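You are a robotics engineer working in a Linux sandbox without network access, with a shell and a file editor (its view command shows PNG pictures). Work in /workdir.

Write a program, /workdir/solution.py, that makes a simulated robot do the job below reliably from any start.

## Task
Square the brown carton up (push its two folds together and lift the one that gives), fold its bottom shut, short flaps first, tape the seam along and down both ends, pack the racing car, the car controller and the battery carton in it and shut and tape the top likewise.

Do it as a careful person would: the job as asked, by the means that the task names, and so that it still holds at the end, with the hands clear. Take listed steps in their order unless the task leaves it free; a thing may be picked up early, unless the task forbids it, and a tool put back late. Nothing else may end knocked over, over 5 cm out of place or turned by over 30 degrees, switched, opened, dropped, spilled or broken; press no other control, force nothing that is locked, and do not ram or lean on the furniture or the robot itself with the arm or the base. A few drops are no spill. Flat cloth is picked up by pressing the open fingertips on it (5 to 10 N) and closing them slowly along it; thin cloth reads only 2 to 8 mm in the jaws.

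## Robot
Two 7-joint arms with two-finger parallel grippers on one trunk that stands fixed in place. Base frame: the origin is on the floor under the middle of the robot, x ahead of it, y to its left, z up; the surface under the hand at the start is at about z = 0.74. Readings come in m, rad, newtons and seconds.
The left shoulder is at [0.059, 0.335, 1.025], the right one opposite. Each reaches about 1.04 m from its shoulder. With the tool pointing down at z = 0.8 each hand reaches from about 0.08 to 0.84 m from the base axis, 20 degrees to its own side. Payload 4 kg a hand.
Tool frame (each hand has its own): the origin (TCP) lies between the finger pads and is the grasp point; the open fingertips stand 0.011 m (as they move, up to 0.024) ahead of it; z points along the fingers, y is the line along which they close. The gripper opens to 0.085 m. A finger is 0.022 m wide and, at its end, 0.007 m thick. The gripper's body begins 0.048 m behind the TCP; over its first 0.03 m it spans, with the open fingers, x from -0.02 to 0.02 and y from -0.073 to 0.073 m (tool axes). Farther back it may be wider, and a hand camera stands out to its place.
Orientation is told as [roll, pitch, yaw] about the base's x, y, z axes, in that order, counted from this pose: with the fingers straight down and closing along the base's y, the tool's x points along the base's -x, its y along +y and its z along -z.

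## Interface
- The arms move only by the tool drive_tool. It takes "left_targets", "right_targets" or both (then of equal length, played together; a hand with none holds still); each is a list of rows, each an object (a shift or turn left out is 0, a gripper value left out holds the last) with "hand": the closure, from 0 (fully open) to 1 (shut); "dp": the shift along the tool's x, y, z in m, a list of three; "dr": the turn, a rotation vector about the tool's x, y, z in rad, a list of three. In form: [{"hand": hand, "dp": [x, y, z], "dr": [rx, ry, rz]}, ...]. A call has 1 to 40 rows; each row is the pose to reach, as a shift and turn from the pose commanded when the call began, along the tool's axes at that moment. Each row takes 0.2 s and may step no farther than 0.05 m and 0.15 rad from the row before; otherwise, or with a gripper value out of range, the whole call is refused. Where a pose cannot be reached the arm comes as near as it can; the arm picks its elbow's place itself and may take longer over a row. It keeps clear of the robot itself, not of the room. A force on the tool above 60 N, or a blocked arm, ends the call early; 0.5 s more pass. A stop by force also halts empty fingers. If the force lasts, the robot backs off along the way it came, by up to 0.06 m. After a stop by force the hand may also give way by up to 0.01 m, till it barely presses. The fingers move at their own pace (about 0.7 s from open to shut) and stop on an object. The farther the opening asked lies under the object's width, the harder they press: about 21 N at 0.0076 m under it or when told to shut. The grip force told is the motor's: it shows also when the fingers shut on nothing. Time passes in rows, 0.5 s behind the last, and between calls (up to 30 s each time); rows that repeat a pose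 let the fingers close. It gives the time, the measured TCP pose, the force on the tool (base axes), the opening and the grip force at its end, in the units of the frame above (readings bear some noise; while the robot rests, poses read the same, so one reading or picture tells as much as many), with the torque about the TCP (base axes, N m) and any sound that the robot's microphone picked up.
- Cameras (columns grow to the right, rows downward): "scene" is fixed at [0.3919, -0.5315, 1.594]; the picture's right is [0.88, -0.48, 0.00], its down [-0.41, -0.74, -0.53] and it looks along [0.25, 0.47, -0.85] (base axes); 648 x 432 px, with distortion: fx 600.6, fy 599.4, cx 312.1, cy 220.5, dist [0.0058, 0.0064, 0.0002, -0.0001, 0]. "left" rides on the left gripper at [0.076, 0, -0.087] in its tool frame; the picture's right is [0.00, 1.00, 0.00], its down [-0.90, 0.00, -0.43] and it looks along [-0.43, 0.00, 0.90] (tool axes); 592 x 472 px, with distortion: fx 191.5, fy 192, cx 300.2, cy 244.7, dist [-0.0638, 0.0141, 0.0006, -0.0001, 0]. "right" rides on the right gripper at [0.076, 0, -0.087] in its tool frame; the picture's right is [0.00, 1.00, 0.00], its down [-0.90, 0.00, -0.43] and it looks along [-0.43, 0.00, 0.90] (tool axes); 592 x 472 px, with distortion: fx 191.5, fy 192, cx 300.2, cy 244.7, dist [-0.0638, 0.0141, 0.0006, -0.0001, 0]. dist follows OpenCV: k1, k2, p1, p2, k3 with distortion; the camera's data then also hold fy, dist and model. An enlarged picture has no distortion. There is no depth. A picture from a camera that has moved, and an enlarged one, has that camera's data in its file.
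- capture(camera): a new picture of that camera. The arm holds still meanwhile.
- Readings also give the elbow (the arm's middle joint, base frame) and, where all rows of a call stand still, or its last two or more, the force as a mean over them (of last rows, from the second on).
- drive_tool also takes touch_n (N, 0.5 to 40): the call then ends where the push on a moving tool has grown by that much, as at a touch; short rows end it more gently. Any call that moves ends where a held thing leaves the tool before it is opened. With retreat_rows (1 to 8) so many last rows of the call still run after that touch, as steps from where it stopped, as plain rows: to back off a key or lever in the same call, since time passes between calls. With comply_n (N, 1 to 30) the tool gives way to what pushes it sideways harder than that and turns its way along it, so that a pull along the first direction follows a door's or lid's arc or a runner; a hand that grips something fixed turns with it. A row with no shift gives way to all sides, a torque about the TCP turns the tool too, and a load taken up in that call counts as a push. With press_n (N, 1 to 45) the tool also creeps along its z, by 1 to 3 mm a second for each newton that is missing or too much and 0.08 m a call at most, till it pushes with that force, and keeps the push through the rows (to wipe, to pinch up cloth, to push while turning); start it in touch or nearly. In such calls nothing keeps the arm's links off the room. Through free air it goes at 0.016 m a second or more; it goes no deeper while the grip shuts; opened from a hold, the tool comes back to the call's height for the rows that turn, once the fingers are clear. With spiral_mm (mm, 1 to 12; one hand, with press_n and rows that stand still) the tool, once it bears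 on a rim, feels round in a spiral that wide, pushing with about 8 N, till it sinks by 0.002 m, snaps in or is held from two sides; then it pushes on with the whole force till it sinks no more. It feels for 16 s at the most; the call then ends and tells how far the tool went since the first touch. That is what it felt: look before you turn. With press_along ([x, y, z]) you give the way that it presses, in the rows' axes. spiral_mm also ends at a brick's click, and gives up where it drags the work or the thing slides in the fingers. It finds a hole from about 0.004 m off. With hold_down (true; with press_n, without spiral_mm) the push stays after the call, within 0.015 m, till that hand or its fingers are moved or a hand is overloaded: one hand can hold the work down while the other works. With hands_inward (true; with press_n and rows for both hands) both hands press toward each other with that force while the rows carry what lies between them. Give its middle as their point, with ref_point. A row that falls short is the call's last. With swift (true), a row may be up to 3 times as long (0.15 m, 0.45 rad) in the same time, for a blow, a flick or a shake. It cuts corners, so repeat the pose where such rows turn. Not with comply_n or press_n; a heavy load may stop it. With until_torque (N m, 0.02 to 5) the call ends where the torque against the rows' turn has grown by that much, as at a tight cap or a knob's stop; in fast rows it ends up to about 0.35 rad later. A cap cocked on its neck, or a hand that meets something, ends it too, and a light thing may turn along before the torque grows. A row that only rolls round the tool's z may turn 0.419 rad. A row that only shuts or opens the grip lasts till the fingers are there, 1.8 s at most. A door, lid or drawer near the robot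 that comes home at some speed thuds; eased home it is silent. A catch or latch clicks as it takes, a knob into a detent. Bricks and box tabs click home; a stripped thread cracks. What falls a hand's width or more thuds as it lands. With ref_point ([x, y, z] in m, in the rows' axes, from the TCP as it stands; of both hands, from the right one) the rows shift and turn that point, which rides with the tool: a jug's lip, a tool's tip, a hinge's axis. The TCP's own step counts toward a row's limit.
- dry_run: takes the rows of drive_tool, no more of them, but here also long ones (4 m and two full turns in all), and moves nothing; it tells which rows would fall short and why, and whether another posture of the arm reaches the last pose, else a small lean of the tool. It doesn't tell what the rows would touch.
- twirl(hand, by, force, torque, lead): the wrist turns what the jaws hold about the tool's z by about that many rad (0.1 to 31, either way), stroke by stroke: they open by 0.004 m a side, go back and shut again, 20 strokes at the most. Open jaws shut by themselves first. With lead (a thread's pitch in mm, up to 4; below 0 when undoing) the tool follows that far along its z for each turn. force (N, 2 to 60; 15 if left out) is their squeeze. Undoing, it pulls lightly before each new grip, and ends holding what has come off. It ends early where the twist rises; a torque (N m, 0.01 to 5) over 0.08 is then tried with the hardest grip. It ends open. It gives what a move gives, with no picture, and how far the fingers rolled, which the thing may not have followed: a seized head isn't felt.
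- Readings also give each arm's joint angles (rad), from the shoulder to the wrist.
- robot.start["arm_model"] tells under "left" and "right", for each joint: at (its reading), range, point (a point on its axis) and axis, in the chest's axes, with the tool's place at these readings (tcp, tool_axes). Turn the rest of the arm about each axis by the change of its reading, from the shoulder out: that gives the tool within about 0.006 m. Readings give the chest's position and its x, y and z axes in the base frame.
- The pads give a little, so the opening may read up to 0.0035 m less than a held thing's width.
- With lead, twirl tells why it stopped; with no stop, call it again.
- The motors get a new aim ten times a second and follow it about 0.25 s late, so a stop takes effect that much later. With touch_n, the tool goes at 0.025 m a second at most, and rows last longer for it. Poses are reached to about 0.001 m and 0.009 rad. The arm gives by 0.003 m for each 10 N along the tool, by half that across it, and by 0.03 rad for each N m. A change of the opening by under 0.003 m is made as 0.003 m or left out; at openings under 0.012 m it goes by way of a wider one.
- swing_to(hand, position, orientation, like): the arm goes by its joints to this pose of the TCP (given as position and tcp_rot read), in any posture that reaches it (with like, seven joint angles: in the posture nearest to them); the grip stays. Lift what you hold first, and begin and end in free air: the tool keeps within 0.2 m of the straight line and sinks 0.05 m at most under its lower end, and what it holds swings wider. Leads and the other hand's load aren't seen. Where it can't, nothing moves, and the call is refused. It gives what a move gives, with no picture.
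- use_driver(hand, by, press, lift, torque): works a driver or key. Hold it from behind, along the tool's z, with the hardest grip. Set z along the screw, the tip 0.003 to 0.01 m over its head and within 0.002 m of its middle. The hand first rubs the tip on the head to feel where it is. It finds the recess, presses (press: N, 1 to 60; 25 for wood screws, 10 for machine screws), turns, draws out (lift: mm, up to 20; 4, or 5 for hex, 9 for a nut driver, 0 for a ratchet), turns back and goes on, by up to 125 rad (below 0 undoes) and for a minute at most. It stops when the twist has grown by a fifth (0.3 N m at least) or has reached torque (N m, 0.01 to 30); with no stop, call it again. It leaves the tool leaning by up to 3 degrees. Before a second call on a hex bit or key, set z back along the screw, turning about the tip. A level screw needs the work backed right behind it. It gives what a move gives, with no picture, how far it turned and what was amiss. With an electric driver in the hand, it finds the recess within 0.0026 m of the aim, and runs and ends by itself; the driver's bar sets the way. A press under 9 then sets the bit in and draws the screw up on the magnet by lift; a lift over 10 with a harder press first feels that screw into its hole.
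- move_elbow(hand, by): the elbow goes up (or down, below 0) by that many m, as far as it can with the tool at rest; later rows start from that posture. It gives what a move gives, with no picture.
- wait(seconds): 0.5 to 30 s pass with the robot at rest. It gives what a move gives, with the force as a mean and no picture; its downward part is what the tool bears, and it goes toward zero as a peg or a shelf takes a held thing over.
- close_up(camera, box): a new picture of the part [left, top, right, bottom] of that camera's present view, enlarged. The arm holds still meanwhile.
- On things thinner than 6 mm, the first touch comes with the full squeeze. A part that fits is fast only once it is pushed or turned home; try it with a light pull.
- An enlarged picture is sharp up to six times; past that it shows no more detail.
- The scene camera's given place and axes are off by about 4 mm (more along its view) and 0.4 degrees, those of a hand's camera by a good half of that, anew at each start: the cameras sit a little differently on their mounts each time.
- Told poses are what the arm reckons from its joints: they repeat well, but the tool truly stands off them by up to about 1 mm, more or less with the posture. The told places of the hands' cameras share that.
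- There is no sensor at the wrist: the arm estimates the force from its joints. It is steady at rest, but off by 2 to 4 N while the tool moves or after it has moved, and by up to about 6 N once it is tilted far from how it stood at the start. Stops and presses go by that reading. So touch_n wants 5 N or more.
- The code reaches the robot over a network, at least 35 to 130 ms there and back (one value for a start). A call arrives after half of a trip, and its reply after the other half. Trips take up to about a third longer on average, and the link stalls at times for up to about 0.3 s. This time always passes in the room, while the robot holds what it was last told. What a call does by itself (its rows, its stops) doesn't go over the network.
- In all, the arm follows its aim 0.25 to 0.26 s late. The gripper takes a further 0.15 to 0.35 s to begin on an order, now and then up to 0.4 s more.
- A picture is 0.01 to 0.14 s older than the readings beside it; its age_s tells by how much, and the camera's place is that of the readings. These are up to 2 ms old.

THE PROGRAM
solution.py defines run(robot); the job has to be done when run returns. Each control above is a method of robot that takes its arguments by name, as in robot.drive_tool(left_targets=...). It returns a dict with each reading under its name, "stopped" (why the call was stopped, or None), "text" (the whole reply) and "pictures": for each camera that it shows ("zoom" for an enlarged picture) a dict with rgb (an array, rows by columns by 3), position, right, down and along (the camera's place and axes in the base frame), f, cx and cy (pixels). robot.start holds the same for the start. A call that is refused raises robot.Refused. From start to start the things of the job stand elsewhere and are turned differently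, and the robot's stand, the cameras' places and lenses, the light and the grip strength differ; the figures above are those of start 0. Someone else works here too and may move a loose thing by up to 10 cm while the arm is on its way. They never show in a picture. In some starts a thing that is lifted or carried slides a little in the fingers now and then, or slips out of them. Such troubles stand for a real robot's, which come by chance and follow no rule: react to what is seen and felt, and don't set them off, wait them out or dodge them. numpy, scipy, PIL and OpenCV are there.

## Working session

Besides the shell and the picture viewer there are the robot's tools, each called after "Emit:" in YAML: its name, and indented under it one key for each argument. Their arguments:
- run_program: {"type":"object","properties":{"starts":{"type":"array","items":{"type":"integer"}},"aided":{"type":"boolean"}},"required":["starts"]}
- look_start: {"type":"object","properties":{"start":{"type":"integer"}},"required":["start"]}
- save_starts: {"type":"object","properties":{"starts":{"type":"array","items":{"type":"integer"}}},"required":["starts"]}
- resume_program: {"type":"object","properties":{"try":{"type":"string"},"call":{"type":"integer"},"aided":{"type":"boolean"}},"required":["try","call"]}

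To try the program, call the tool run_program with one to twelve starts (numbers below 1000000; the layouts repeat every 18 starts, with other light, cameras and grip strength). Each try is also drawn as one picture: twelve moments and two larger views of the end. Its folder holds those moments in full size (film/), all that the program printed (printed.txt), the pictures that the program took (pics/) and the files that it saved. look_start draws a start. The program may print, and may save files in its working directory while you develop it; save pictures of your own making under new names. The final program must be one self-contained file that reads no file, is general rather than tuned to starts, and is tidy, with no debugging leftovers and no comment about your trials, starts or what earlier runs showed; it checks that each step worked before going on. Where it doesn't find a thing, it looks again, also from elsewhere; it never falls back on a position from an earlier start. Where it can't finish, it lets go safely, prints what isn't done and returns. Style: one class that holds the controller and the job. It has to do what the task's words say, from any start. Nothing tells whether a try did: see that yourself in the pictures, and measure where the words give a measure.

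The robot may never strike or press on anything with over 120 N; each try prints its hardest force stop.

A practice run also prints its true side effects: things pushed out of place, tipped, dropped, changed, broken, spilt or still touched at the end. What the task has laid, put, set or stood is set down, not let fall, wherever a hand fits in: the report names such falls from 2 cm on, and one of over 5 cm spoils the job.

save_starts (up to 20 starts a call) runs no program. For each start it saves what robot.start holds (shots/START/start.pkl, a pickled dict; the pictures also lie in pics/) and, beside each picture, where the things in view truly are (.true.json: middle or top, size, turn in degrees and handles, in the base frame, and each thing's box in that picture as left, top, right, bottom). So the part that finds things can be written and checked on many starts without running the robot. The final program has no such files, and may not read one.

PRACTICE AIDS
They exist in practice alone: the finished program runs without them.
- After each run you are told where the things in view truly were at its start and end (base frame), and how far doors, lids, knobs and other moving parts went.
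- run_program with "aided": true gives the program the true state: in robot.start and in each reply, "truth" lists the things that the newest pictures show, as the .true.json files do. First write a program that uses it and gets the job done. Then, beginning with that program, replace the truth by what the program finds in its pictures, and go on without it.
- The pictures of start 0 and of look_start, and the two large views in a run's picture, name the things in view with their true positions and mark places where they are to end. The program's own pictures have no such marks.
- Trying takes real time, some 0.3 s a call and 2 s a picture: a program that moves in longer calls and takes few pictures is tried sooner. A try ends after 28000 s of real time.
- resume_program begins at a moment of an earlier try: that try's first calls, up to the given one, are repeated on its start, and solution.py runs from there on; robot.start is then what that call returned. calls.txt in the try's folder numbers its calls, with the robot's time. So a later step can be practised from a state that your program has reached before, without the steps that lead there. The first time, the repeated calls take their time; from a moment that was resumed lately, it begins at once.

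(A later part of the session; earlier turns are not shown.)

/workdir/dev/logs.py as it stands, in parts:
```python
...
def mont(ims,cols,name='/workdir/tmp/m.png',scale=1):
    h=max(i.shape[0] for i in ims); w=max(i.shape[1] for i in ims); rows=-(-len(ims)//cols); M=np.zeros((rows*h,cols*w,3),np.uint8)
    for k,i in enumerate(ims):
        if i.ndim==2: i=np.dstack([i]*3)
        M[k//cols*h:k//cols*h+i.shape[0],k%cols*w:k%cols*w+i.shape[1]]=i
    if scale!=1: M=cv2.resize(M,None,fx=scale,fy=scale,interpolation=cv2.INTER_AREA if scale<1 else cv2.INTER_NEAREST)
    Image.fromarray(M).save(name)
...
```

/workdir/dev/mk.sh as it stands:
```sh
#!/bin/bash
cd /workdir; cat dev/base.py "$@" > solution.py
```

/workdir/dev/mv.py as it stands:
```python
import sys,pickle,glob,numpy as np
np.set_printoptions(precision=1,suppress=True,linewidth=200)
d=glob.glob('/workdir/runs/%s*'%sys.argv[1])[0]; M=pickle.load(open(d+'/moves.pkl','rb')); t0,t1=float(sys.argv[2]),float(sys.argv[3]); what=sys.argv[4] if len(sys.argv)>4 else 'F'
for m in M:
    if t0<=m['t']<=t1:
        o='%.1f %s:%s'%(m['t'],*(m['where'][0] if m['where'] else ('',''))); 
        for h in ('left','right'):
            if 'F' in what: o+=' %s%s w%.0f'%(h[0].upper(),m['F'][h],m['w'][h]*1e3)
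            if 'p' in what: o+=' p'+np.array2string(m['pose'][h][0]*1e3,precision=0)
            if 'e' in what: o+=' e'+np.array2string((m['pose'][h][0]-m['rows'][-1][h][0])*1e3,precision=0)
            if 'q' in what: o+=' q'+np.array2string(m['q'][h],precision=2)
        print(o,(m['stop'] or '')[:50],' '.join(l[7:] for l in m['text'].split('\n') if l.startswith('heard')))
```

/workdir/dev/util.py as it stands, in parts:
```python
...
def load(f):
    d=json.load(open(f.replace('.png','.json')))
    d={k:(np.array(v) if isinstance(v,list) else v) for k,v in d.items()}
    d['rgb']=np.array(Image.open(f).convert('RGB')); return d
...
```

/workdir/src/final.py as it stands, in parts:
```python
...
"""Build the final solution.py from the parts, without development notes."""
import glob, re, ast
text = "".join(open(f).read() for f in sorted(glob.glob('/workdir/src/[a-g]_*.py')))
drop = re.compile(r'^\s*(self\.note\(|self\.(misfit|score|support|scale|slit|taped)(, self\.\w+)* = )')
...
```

```bash
cd /workdir; cat dev/tw.py; awk '{t=substr($1,2)+0} t>560' runs/081_start50/dev.txt | grep -v "^t[0-9]*    hover\|see #.*shut" | cut -c1-150 | head -120; python3 dev/tw.py 081
```

```text
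from per import *
# tw.py RUN... : rectified end walls from the tape check pictures (last pair of each run, or all with -a)
ims=[]
for r in [a for a in sys.argv[1:] if a[0]!='-']:
    L=log(r); s=P(); E=[(i,e) for i,e in enumerate(L) if e['tag']=='tape']
    for i,e in (E if '-a' in sys.argv else E[-2:]):
        s.mounts[e['cam']]=e['mount']; s.table_tints[e['cam']]=e['tint']; pic=s.dev(e); (top,S,l),end=e['seam']
        run=np.arange(-0.05,0.11,0.0007)[:,None,None]; ac=np.arange(-0.045,0.045,0.0007)[:,None]
        px=s.project(pic,top+end*(END+run.clip(None,0))*S-run.clip(0)*Z+ac*l).astype(np.float32)
        im=cv2.remap(pic['rgb'],px,None,cv2.INTER_CUBIC); im=np.clip(im*1.5,0,255).astype(np.uint8)
        for k in range(0,101,20): y=int((k+50)/0.7); cv2.line(im,(0,y),(6,y),(0,255,0),1)
        cv2.putText(im,'%s %s'%(r[-2:],'far' if end>0 else 'near'),(2,12),0,0.4,(0,255,255),1); ims.append(im)
mont(ims,8)
t562    r90 L [1.  3.1 3.7] R [ 0.   2.5 11.7] w 85.6 0.0 
t564    presses L [ 0.   1.4 -0.1] R [ 0.   2.5 11.9] w 85.3 0.0 
t575    presses L [-0.8  3.8 18.3] R [ 1.   1.8 11.6] w 50.5 0.0 
t583 STEP tape
t583    presses L [-1.   3.3 18.6] R [2.5 0.2 0.9] w 50.5 0.0 
t588 see #55 gun 0.572 -0.628 25 err [-0.6  0.2 -0. ] mis 0.8
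t591 hover #56 tape gun True err [-0.6  0.2 -0. ]
t596    took L [-0.7  3.5 18.5] R [ 4.  -0.8  4.6] w 50.5 21.9 
t596 inhand #57 [ 1.  -2.5  0.7] mis 0.4 err [-1.5  0.4 -2.3] true beta 0.1
t604   STOP [('tape_far_wall', 1210)] stopped in row 4 (right hand): the held thing
t604 TROUBLE a move ended early: the tape gun slipped out of the fingers [('tape', 1429), ('tape_far_wall', 1210)]
t610 STEP tape
t617 see #59 gun 0.594 -0.315 -21 err [-0.5  0.4 -1. ] mis 2.6
t619 see #60 gun 0.595 -0.314 -20 err [-0.   1.1  0. ] mis 0.9
t621 see #61 gun 0.595 -0.314 -20 err [ 0.1  0.7 -0. ] mis 1.0
t624 hover #62 tape gun True err [ 0.1  0.7 -0. ]
t629    took L [ 0.3  1.8 -0.9] R [ 3.6 -0.9  5.7] w 49.1 21.9 
t633    hanging L [ 0.1  1.9 -0.9] R [ 3.6  1.3 -3.3] w 49.1 21.9 
t639    laid L [-0.2  1.8 -0.9] R [ 3.8 -0.3  0.2] w 49.1 21.9 
t645 see #63 gun 0.561 -0.529 35 err [-0.6  0.1  0. ] mis 1.0
t654    presses L [-3.5  4.2 20.4] R [ 4.  -0.7 -1.2] w 73.2 0.0 
t662 see #65 gun 0.562 -0.529 35 err [-0.4  0.   0.1] mis 0.9
t665 hover #66 tape gun True err [-0.4  0.   0.1]
t670    took L [-1.8  2.9 18.8] R [0.8 0.1 3.9] w 71.3 21.9 
t670 inhand #67 [ 1.1 -3.7  0. ] mis 0.3 err [-1.2 -0.1 -1.7] true beta -0.1
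t679 inhand #68 [ 0.9 -2.5  0.1] mis 0.3 err [-0.4  0.3 -4.2] true beta -0.2
t681 inhand #69 [ 1.1 -2.5 -0.1] mis 0.3 err [-0.6  0.5 -3.6] true beta -0.4
t683    pressed L [-1.7  2.9 18.7] R [ 6.9  4.8 -5. ] w 71.3 22.4 rip
t685    wall L [-1.7  2.9 18.8] R [ 7.7  3.5 -7.9] w 71.3 22.4 rip
t687    corner L [-1.7  2.8 18.8] R [ 5.1  3.3 -4.6] w 71.3 21.9 rip
t690    top L [-1.5  2.9 18.8] R [3.9 3.4 3.7] w 71.3 21.9 rip, rip
t692   STOP [('leave_flaps', 1238)] stopped in row 3 (left hand): the held thing 
t697    top2 L [1.1 0.4 0.3] R [2.  0.9 3.3] w 61.3 21.9 rip rip, rip
t703    edge L [-0.7  3.1 14.5] R [2.  2.9 1.5] w 50.8 21.9 rip
t703 inhand #70 [ 0.5 -0.9  0.9] mis 0.4 err [-1.   1.  -4.8] true beta -0.8
t706    round L [-0.9  3.5 15. ] R [ 1.3  0.5 -6.3] w 50.8 21.9 
t707    in L [ 0.6  3.  12.7] R [-6.9 -1.8 -6.8] w 50.8 22.4 rip
t709    down L [ 0.9  3.  12.8] R [-6.8 -2.5 -5.3] w 50.8 22.4 rip
t711    cut50 L [ 0.8  3.1 12.8] R [-1.8  0.  -6. ] w 50.8 22.4 snap, rip, snap, rip snap
t717    off L [0.4 1.9 1.3] R [ 1.1  2.3 -6.1] w 59.9 21.9 
t719 inhand #71 [ 8.2 -0.3  5.4] mis 0.5 err [-0.3 -0.1 -3.5] true beta 4.7
t723   STOP [('return_gun', 1197)] stopped in row 9 (right hand): the force on the tool passed its limit at 60 N (the readings are from after the stop
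t723 TROUBLE a move ended early: the tape gun slipped out of the fingers [('tape', 1432), ('return_gun', 1197)]
t729 STEP tape
t736 see #73 gun 0.562 -0.517 306 err [29.3 20.9  1.4] mis 1000.0
t738 see #74 gun 0.563 -0.517 305 err [29.9 21.3  0.1] mis 1000.0
t740 see #75 gun 0.563 -0.517 305 err [29.7 21.2 -0.1] mis 1000.0
t745 hover #76 tape gun True err [29.7 21.2 -0.1]
t750    took L [0.6 1.1 2.3] R [1.6 0.2 0.9] w 59.9 21.9 
t752    hanging L [0.7 0.8 2.2] R [ 3.1  0.6 -3.3] w 59.9 21.9 
t760   STOP [('carry_gun', 1121)] stopped in row 34 (right hand): the held thin
t760 TROUBLE a move ended early: the tape gun slipped out of the fingers [('tape', 1424), ('recover_gun', 1159), ('carry_gun', 1121)]
t767 STEP tape
t770 see #78 gun 0.444 -0.473 24 err [-13.2  34.    0.6] mis 1000.0
t772 see #79 gun 0.444 -0.474 22 err [-12.8  33.2  -0.6] mis 1000.0
t773 see #80 gun 0.444 -0.474 22 err [-12.8  33.2  -0.7] mis 1000.0
t780 hover #81 tape gun True err [-12.8  33.2  -0.7]
t785    took L [-0.5  1.3  0.9] R [ 2.6 -1.5  1.8] w 59.9 21.9 
t787    hanging L [-1.1  1.3  1.5] R [ 2.7 -0.1 -4.8] w 59.9 21.9 
t788   STOP [('carry_gun', 1121)] stopped in row 4 (right hand): the held thing
t788 TROUBLE a move ended early: the tape gun slipped out of the fingers [('tape', 1424), ('recover_gun', 1159), ('carry_gun', 1121)]
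t796 STEP tape
t799 see #83 gun 0.505 -0.441 333 err [16.4 30.8 -0.5] mis 1000.0
t801 see #84 gun 0.505 -0.442 333 err [15.9 30.5 -1.4] mis 1000.0
t802 see #85 gun 0.505 -0.442 333 err [16.  30.3 -1.5] mis 1000.0
t809 hover #86 tape gun True err [16.  30.3 -1.5]
t814    took L [-0.7  2.4  0.2] R [-0.1  1.4  2.1] w 59.9 21.9 
t816    hanging L [-0.4  1.9  0.2] R [ 3.   0.1 -3.2] w 59.9 21.9 
t828    laid L [ 0.4  0.8 -0.2] R [ 2.6 -0.2 -1.6] w 59.9 21.9 
t836 see #87 gun 0.561 -0.529 34 err [-18.2  29.1  -1. ] mis 1000.0
t836 see #88 gun 0.561 -0.529 34 err [-18.3  29.1  -1.1] mis 1000.0
t842 hover #89 tape gun True err [-18.3  29.1  -1.1]
t847    took L [-0.4  2.8  0.3] R [ 1.1 -2.2 -0.5] w 59.9 21.9 
t850    raised L [ 0.1  1.1 -0.3] R [ 3.9  0.6 -2.9] w 59.9 21.9 
t851    hanging L [ 0.   1.  -0.2] R [ 3.6  1.2 -2.9] w 59.9 21.9 
t857    turned L [ 0.9  1.6 -0.1] R [ 5.1  1.3 -4.3] w 59.9 21.9 
t859    tilted L [-0.7  2.  -0.3] R [ 2.5 -0.4 -3.9] w 59.9 21.9 
t865    laid L [-0.7  1.7  1.1] R [ 2.4 -1.5 15.5] w 59.9 21.9 
t874 see #90 gun 0.555 -0.534 36 err [-0.2 -0.3 -0.3] mis 1.0
t875 see #91 gun 0.555 -0.534 36 err [-0.4 -0.3 -0.2] mis 0.9
t879 hover #92 tape gun True err [-0.4 -0.3 -0.2]
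t883    took L [-0.6  1.4 -0.5] R [1.3 0.3 4.5] w 59.9 21.9 
t883 inhand #93 [ 0.8 -3.7  0. ] mis 0.3 err [-1.6  0.3 -2.6] true beta -0.0
t890 inhand #94 [ 0.4 -3.9 -0.5] mis 0.4 err [-0.7  0.  -3.2] true beta 0.2
t908 tape #96 -1 True [83. 83. 82. 82. 79. 74. 49. 45. 40.]
t912 tape #97 1 True [59. 55. 48. 39. 26. 13. 39. 36. 32.]
```

View /workdir/tmp/m.png

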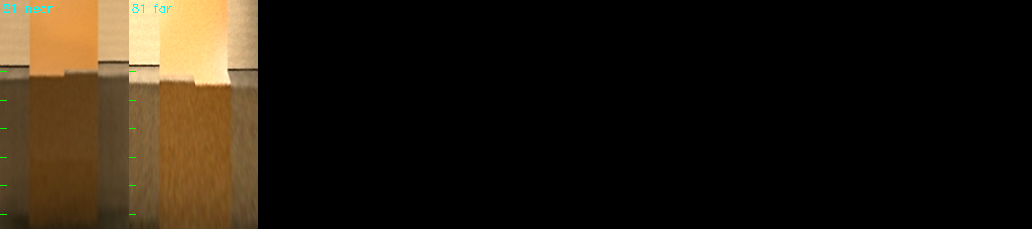

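```bash
cd /workdir; python3 dev/mv.py 081_start50 710 730 Fp | cut -c1-220; python3 - <<'E'
import pickle
M=pickle.load(open('/workdir/runs/081_start50/moves.pkl','rb'))
m=[m for m in M if m['stop'] and '60 N' in m['stop']][0]; print(m['stop'],len(m['rows'])); print([l for l in m['text'].split('\n') if 'heard' in l or 'force' in l][:6])
E
cd dev; python3 - <<'E'
import re
t=open('tw.py').read()
t=t.replace("for r in [a for a in sys.argv[1:] if a[0]!='-']:","import glob\nfor r in [d.split('/')[-1] for a in sys.argv[1:] if a[0]!='-' for d in sorted(glob.glob('/workdir/runs/'+a+'*'))]:").replace("mont(ims,8)","mont(ims,12)")
open('tw.py','w').write(t)
E
python3 tw.py -a 081
```

```text
710.5 tape_near_wall:1255 L[ 0.6  3.1 13.2] w51 p[ 553. -104.  865.] R[ 0.9 -0.1 -6.2] w22 p[ 277. -207.  955.]  snap, rip, snap, rip
711.3 tape_near_wall:1257 L[ 0.8  3.1 12.8] w51 p[ 553. -104.  865.] R[-1.8  0.  -6. ] w22 p[ 287. -205.  962.]  snap
712.4 tape_near_wall:1262 L[ 0.8  3.2 13.1] w51 p[ 553. -104.  865.] R[ 2.   1.  -7.9] w22 p[ 262. -214.  963.]  
714.4 leave_flaps:1238 L[0.2 1.6 0.2] w60 p[492.  77. 926.] R[ 2.2  1.9 -7.4] w22 p[ 262. -214.  964.]  
716.7 tape_near_wall:1264 L[0.4 1.9 1.3] w60 p[492.  77. 925.] R[ 1.1  2.3 -6.1] w22 p[ 414. -332. 1043.]  
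718.8 return_gun:1193 L[ 0.6  1.5 -0.1] w60 p[492.  77. 925.] R[ 1.6  0.6 -6.1] w22 p[ 453. -560.  839.]  
720.5 return_gun:1196 L[0.7 1.7 0.1] w60 p[492.  77. 925.] R[ 2.2 -0.2 -4.5] w22 p[ 445. -560.  789.]  
722.8 return_gun:1197 L[0.5 0.1 0. ] w60 p[492.  77. 925.] R[ 2.  -0.1 -0.7] w0 p[ 477. -589.  794.] stopped in row 9 (right hand): the force on the to 
724.2 let_go:1478 L[0.3 0.7 0.2] w60 p[492.  77. 925.] R[ 2.6 -0.3  0.3] w20 p[ 476. -589.  794.]  
725.6 let_go:1479 L[0.3 0.6 0.1] w60 p[492.  77. 925.] R[ 0.2 -0.3  0.6] w20 p[ 470. -608.  817.]  
727.6 let_go:1480 L[0.3 1.1 0.3] w60 p[492.  77. 925.] R[ 1.3 -1.6 -1.3] w20 p[ 468. -608. 1080.]  
729.3 retire:404 L[0.2 1.1 0.1] w60 p[492.  77. 925.] R[ 4.8 -0.1  0.6] w20 p[ 458. -480. 1080.]  
stopped in row 9 (right hand): the force on the tool passed its limit at 60 N (the readings are from after the stop); the commanded pose is now the measured one 21
['left_wrist_force: [0.5, 0.1, 0.0]', 'left_grip_force: 0.1', 'right_wrist_force: [2.0, -0.1, -0.7]', 'right_grip_force: 31.3', 'stopped in row 9 (right hand): the force on the tool passed its limit at 60 N (the readings are from after the stop); the commanded pose is now the measured one']
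```

View /workdir/tmp/m.png

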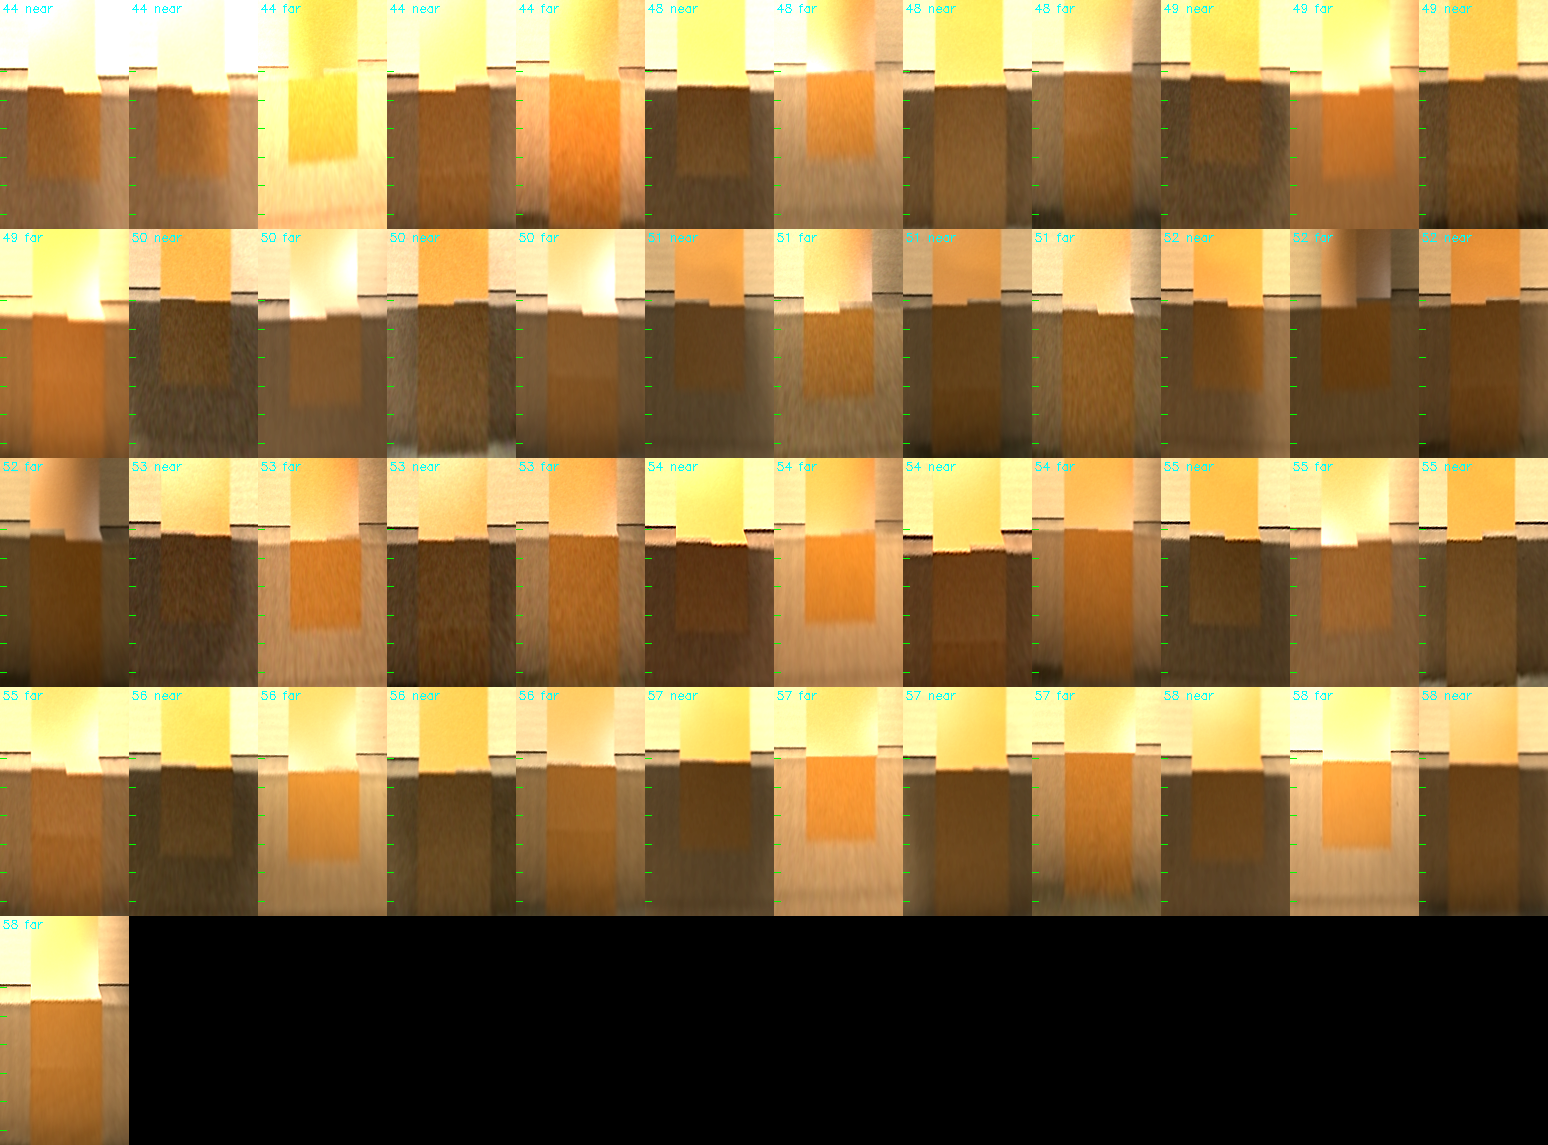

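```bash
cd /workdir; awk '{t=substr($1,2)+0} t>38 && t<85' runs/081_start58/dev.txt | cut -c1-170;  awk '{t=substr($1,2)+0} t>615 && t<760' runs/081_start58/dev.txt | grep -i "inhand\|TROUBLE\|STOP\|see.*gun" | cut -c1-170; grep -h "TROUBLE.*slip" runs/06[5]*/dev.txt runs/075*/dev.txt runs/081*/dev.txt | sed -E 's/^t[0-9]+ TROUBLE a move ended early: //; s/slipped out of the fingers//; s/, [0-9]+\)/)/g' | sort | uniq -c | sort -rn
```

```text
t42   STOP [('set_down', 1290)] stopped in row 6 (left hand): the force on the tool changed by as much as was asked; the commanded pose now lies on the row's line, as far
t42    set L [-0.3 -1.2  1.1] R [-0.6  1.  -1.2] w 54.4 0.0 
t48 see #8 car controller 0.652 0.091 15 err [-0.  -2.3 -0.2] mis 0.9 
t51    hover [271.3  -0.8 302. ] L [-0.3 -2.  -1.2] R [-0.1  0.8 -0.3] w 68.4 0.0 
t51 hover #9 car controller True err [-0.  -2.3 -0.2]
t56    took L [ 1.3 -1.9  2.4] R [-0.2  0.8 -0.3] w 0.0 0.0 
t56 TROUBLE the fingers have not closed on the car controller [('clear_goods', 1371), ('park', 1325)]
t63 STEP clear_goods
t65 see #11 car controller 0.566 0.137 23 err [-0.9 -1.4  0.4] mis 0.7 
t66 see #12 car controller 0.567 0.136 23 err [-0.3 -2.  -0.1] mis 1.0 
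t69    hover [261.8  -0.5] L [ 0.4 -1.   2.3] R [-1.2  0.3 -1.1] w 54.4 20.0 
t69 hover #13 car controller True err [-0.3 -2.  -0.1]
t75    took L [-0.8 -2.3  1.6] R [-1.2  0.3 -1.2] w 38.0 20.0 
t81    set L [ 0.3 -0.4  2.1] R [-1.1 -1.  -0.1] w 38.0 20.0 
t616 see #59 gun 0.521 -0.524 -3 err [ 0.1 -0.3  0.2] mis 0.5
t624 inhand #61 [ 0.5 -0.5  0.7] mis 0.5 err [-1.3  0.2 -1.8] true beta -0.0
t632 inhand #62 None mis 12.8 
t632 TROUBLE the tape gun has slid too far in the fingers [('tape', 1429), ('tape_far_wall', 1211)]
t637 inhand #64 None mis 7.1 
t661 see #66 gun 0.625 -0.530 -3 err [-1.9  0.7  0.1] mis 3.3
t663 see #67 gun 0.626 -0.531 -3 err [-0.5  0.5  0.2] mis 0.5
t671 inhand #69 [0.4 0.  1.3] mis 0.5 err [-1.8 -0.4 -2.6] true beta 0.2
t680 inhand #70 [ 0.5 -0.2  0.3] mis 0.6 err [-0.4  0.4 -2.1] true beta -0.1
t683 inhand #71 [0.6 1.5 1.2] mis 0.5 err [-0.8 -0.6 -4. ] true beta -0.1
t704 inhand #72 [0.6 2.2 0.6] mis 0.7 err [-1.7  1.6 -4.2] true beta -1.4
t722   STOP [('return_gun', 1193)] stopped in row 8 (right hand): the held thing
t722 TROUBLE a move ended early: the tape gun slipped out of the fingers [('tape', 1432), ('return_gun', 1193)]
t738 see #74 gun 0.501 -0.426 -20 err [-0.8  0.3 -0.5] mis 1.6
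t740 see #75 gun 0.502 -0.426 -19 err [ 0.3  0.1 -0.2] mis 0.8
t742 see #76 gun 0.502 -0.426 -19 err [-0.3  0.4 -0. ] mis 0.6
      3 the tape gun  [('tape'), ('tape_far_wall')]
      3 the tape gun  [('tape'), ('return_gun')]
      3 the car controller  [('clear_goods'), ('park')]
      3 the battery carton  [('fill'), ('pack')]
      2 the tape gun  [('tape'), ('recover_gun'), ('carry_gun')]
      2 the car controller  [('fill'), ('pack')]
      2 the car controller  [('clear_goods'), ('park'), ('lift')]
      1 the tape gun  [('tape'), ('take_gun'), ('lift')]
      1 the racing car  [('fill'), ('pack')]
      1 the car controller  [('fill'), ('pack'), ('lift')]
      1 the battery carton  [('fill'), ('pack'), ('lift')]
```

```bash
cd /workdir; ls; wc -l src/*.py; cat src/f_goods.py
```

```text
__pycache__
dev
pics
runs
shots
solution.py
src
src_054
start0
tmp
  182 src/a_head.py
  249 src/b_arms.py
  324 src/c_look.py
  110 src/c_sight.py
  213 src/d_carton.py
   70 src/dev.py
  187 src/e_tape.py
   96 src/f_goods.py
   46 src/fake.py
   11 src/final.py
  154 src/g_job.py
   28 src/x1.py
   51 src/x2.py
   33 src/x3.py
 1754 total

    # ------------------------------------------------------------------ the goods

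    @staticmethod
    def grasp(place, crosswise, flip, lean, offset=0.0):
        """A pose round one of the goods, and the width between the pads.

        The wrist leans to the camera's side, and the fingers take it offset from its middle to the other.
        """
        length, width, height = place[3]
        width = length if crosswise else width
        along = heading(place[2] + 90 * crosswise + flip)
        rise = 0.22 * height + FINGER[0] * abs(sin(lean)) + tip_length(width) * cos(lean)
        point = np.array([place[0], place[1], TABLE + rise]) + (0.008 * sin(lean) - offset) * along
        return (point, leaning(along, lean, along)), width

    @staticmethod
    def carried(pose, place, to, rise=0.0):
        """The pose of a hand that has taken a thing from one place on the table to another."""
        turn = spin(Z, to[2] - place[2])
        return np.array([to[0], to[1], rise]) + turn @ (pose[0] - [place[0], place[1], 0]), turn @ pose[1]

    def set_down(self, pose):
        """Lower what the left hand carries till it rests, and let it go."""
        stop = self.move(pose, step=0.006, touch_n=8)
        self.note("set")
        if "left" not in self.loads or self.goal["left"][0][2] > pose[0][2] + 0.035:
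            raise RuntimeError(f"a thing has not come down to its place: {stop}")
        self.grip("left", self.loads.pop("left")[1] + 0.01)

    def put_back(self):
        """Carry what the left hand holds back the way it came."""
        start, *way = self.trail
        for pose in way[::-1]:
            self.reach(pose)
        self.go(shifted(start, 0.02 * Z), step=0.02)
        self.set_down(start)

    def park(self, name, spot):
        """Put one of the goods out of the carton's way, where it can be taken from straight above.

        The hand leans along a far thing, or else sideways. After a miss the fingers try another
        spot on it, since a neighbour may be in their way.
        """
        offset = (0, 0.2, -0.2)[self.misses % 3] * GOODS[name]["size"][0]
        sides = (1, 0) if self.misses % 2 else (0, 1)

        def choose(place):
            for tilted, lean, crosswise, flip in product((0, 1), (0, 10, -10, 18, -18, -26, -34), sides, (0, 180)):
                level, width = self.grasp(place, crosswise, flip, lean, 0 if crosswise else offset * cos(flip))
                pose = shifted(self.raised("left", level, 0.075), -0.07 * Z) if tilted else level
                if width > 0.07 or np.linalg.norm(self.wrist("left", shifted(pose, 0.07 * Z))) > REACH + 0.02:
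                    continue
                cost, _, joints = self.route("left", self.raised("left", pose, 0.2))
                for end in (self.carried(level, place, (*spot, to)) for to in (0, 180) if cost < 0.3):
                    if self.route("left", end, pose, joints)[0] < 0.3:
                        return pose, width, end
            raise RuntimeError(f"the {name} is out of reach")

        place, pose, end = self.take("left", name, choose)
        corner = np.array([spot[0], min(place[1], spot[1])])
        way = np.vstack([np.linspace(place[:2], corner, 20), np.linspace(corner, spot, 20)])
        others = [self.places[other][:2] for other in GOODS if other != name and self.places[other]]
        crowded = any(np.linalg.norm(way[:-2] - other, axis=1).min() < 0.125 for other in others if other[1] < spot[1])
        rise = (0.068 if crowded else 0.03) * Z
        self.lift("left", rise[2], step=0.02)
        self.reach(shifted(end, rise + (corner[1] - spot[1]) * Y))
        self.go(shifted(end, rise))
        self.set_down(end)
        self.lift("left", 0.2)
        self.places[name] = (*spot, 0)

    def pack(self, name, carton):
        """Set one of the goods down in its place in the open carton, crosswise to the seam."""
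        middle, s, l = self.frame(carton, 0)
        slot, small = GOODS[name]["slot"], GOODS[name]["size"][0] < 0.07
        spot = middle + slot[0] * s + slot[1] * l

        def choose(place):
            options = []
            for flip in (0, 180):
                pose, width = self.grasp(place, small, flip, 10 * small, 0 if small else 0.022 - slot[1])
                end = self.carried(pose, place, (*spot[:2], carton[2] - 90 - flip), 2 * BOARD)
                options.append((self.route("left", shifted(pose, 0.2 * Z))[0], flip, (pose, width, end)))
            return min(options)[2]

        _, pose, end = self.take("left", name, choose)
        above = shifted(end, (DEEP + FLAP + 0.012) * Z)
        self.lift("left", 0.07)
        self.reach((np.r_[middle[:2] + 0.24 * l[:2] - 0.06 * s[:2], pose[0][2] + 0.07], end[1]))
        self.lift("left", above[0][2] - self.goal["left"][0][2])
        self.go(above)
        self.go(shifted(end, 0.06 * Z), step=0.025)
        self.set_down(end)
        self.go(above, step=0.03)
        self.retire("left")
```

```bash
cd /workdir; cat src/g_job.py; cat src/final.py; cat src/mk.sh
```

```text
    # ------------------------------------------------------------------ the job

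    def clear_goods(self):
        """Move the goods to the left, the nearest one first and farthest."""
        if not self.places:
            self.survey()
        waiting = {name: self.places[name] or self.find(name) for name in GOODS if name not in self.parked}
        for name in sorted(waiting, key=waiting.get):
            self.park(name, PARKING[len(self.parked)])
            self.parked.append(name)
        self.retire("left")

    def open_carton(self):
        place = self.look_for_carton("flat", self.places.setdefault("carton", (0.53, -0.24, 45)), 90)
        if place is None:
            self.find_carton("lying")
            return
        for _ in range(4):
            if self.near(place, FLAT_PLACE, 0.025, 8, 360):
                break
            self.slide_flat(place)
            self.places["carton"] = FLAT_PLACE
            place = self.find_carton("flat", spread=50)
        else:
            raise RuntimeError("the flat carton does not slide")
        self.square_up(place)
        self.places["carton"] = (*(place[:2] + SHORT / 2 * heading(place[2])[:2]), place[2])
        self.find_carton("lying")

    def stand_carton(self):
        place = self.look_for_carton("lying", self.places["carton"])
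        if place:
            self.stand_up(place)
            self.places["carton"] = (*WORK_PLACE[:2], place[2])
        self.retire(*HANDS)
        self.find_carton("standing")

    def bring_carton(self, height, shape):
        for _ in range(5):
            place = self.find_carton(shape)
            if self.near(place, WORK_PLACE, 0.01, 3):
                return
            self.drag_by_flap(place, height)
            self.retire("left")
            self.places["carton"] = WORK_PLACE
        raise RuntimeError("the carton does not come to the work place")

    def fold(self, height, before, after):
        if not self.flaps_bent:
            self.bring_carton(height, before)
        self.flaps_bent = True
        self.fold_flaps(self.places["carton"], height)
        self.retire("right")
        self.find_carton(after, held=True)
        self.flaps_bent = False

    def tape(self, height, shape):
        top = height + (DEEP + BOARD) / 2
        astray = self.gun_home not in (None, self.places["tape gun"])
        if astray:
            self.withdraw("left")
            self.recover_gun()
        if not self.tape_laid:
            self.hold_flaps(self.places["carton"], height)
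            seam = self.frame(self.find_carton(shape, held=True), top)
            self.take_gun()
            self.tape_far_wall(seam)
            self.tape_top(seam)
            self.tape_near_wall(seam)
            self.return_gun()
        elif astray:
            self.take_gun()
            self.return_gun()
        self.withdraw("left")
        self.tape_laid = False
        if not self.is_taped(self.frame(self.find_carton(shape), top)):
            raise RuntimeError("the tape does not cover the seam and both ends")

    def turn(self):
        """Bottom up and open, the carton has the same outline: only the tape tells which it is."""
        place = self.find_carton("bottom up")
        if not self.turn_begun or self.is_taped(self.frame(place, SHAPES["bottom up"][0])):
            self.turn_begun = True
            self.turn_over(place)
            self.places["carton"] = WORK_PLACE
        self.retire(*HANDS)
        self.find_carton("open")

    def fill(self):
        """Pack the goods one by one till all of them show in the carton."""
        for _ in range(len(GOODS) + 2):
            carton = self.find_carton("open")
            inside = self.goods_inside(carton)
            missing = [name for name in GOODS if name not in inside]
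            if not missing:
                return
            self.retire("right")
            if self.misses:
                self.park(missing[0], PARKING[self.parked.index(missing[0])])
            self.pack(missing[0], carton)
        raise RuntimeError("not all the goods show in the carton")

    def let_go(self, hands):
        """Set down what the hands carry and draw them back clear of the work."""
        for hand in hands:
            try:
                if hand == "right" and hand in self.loads:
                    self.lift(hand, max(ON_FLAPS + 0.26 - self.goal[hand][0][2], 0))
                    self.return_gun()
                elif hand in self.loads:
                    self.put_back()
            except RuntimeError as trouble:
                print("While letting go:", trouble)
            if self.loads.pop(hand, None):
                self.move(**{hand: shifted(self.goal[hand], (TABLE - self.goal[hand][0][2]) * Z)}, step=0.01, touch_n=8)
        self.move(jaws={hand: min(self.opening(hand) + 0.02, JAWS) for hand in hands})
        self.move(**{hand: shifted(self.goal[hand], -0.03 * self.goal[hand][1][:, 2]) for hand in hands}, step=0.01)
        self.move(**{hand: self.raised(hand, self.goal[hand], max(1.08 - self.goal[hand][0][2], 0)) for hand in hands})
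        try:
            self.retire(*hands)
        except (RuntimeError, self.robot.Refused) as trouble:
            print("While drawing back:", trouble)

    def attempt(self, step, tries, hands=HANDS):
        """Do a step, letting go with some hands and beginning it anew where it goes wrong."""
        for _ in range(tries):
            try:
                step()
                return True
            except (RuntimeError, self.robot.Refused) as trouble:
                print("Trouble:", trouble)
                self.let_go(hands)
        return False

    def steps(self):
        return [
            ("clear the work place", self.clear_goods, 10),
            ("square the carton up", self.open_carton, 4),
            ("stand it on end", self.stand_carton, 3),
            ("fold its bottom", partial(self.fold, ON_FLAPS, "standing", "bottom up"), 3),
            ("tape its bottom", partial(self.tape, ON_FLAPS, "bottom up"), 6, ["right"]),
            ("turn it over", self.turn, 3),
            ("pack the goods", self.fill, 10),
            ("fold its top", partial(self.fold, ON_BOTTOM, "open", "shut"), 3),
            ("tape its top", partial(self.tape, ON_BOTTOM, "shut"), 6, ["right"]),
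        ]

    def do_job(self):
        steps = self.steps()
        while steps and self.attempt(*steps[0][1:]):
            del steps[0]
        self.let_go(HANDS)
        print("Not done: " + ", ".join(step[0] for step in steps) if steps else "The carton is packed and taped.")
#!/usr/bin/env python3
"""Build the final solution.py from the parts, without development notes."""
import glob, re, ast
text = "".join(open(f).read() for f in sorted(glob.glob('/workdir/src/[a-g]_*.py')))
drop = re.compile(r'^\s*(self\.note\(|self\.(misfit|score|support|scale|slit|taped)(, self\.\w+)* = )')
text = "".join(l for l in text.splitlines(True) if not drop.match(l))
text += '\n\ndef run(robot):\n    Packer(robot).do_job()\n'
ast.parse(text)
assert 'note(' not in text
open('/workdir/solution.py', 'w').write(text)
print(len(text.splitlines()), 'lines; longest', max(map(len, text.splitlines())))
#!/bin/bash
# mk.sh FIRST LAST 'SET dict'  -> dev build
cd /workdir; cat src/[a-g]_*.py src/dev.py > solution.py; echo "FIRST,LAST,SET=${1:-0},${2:-99},${3:-dict()}" >> solution.py
```

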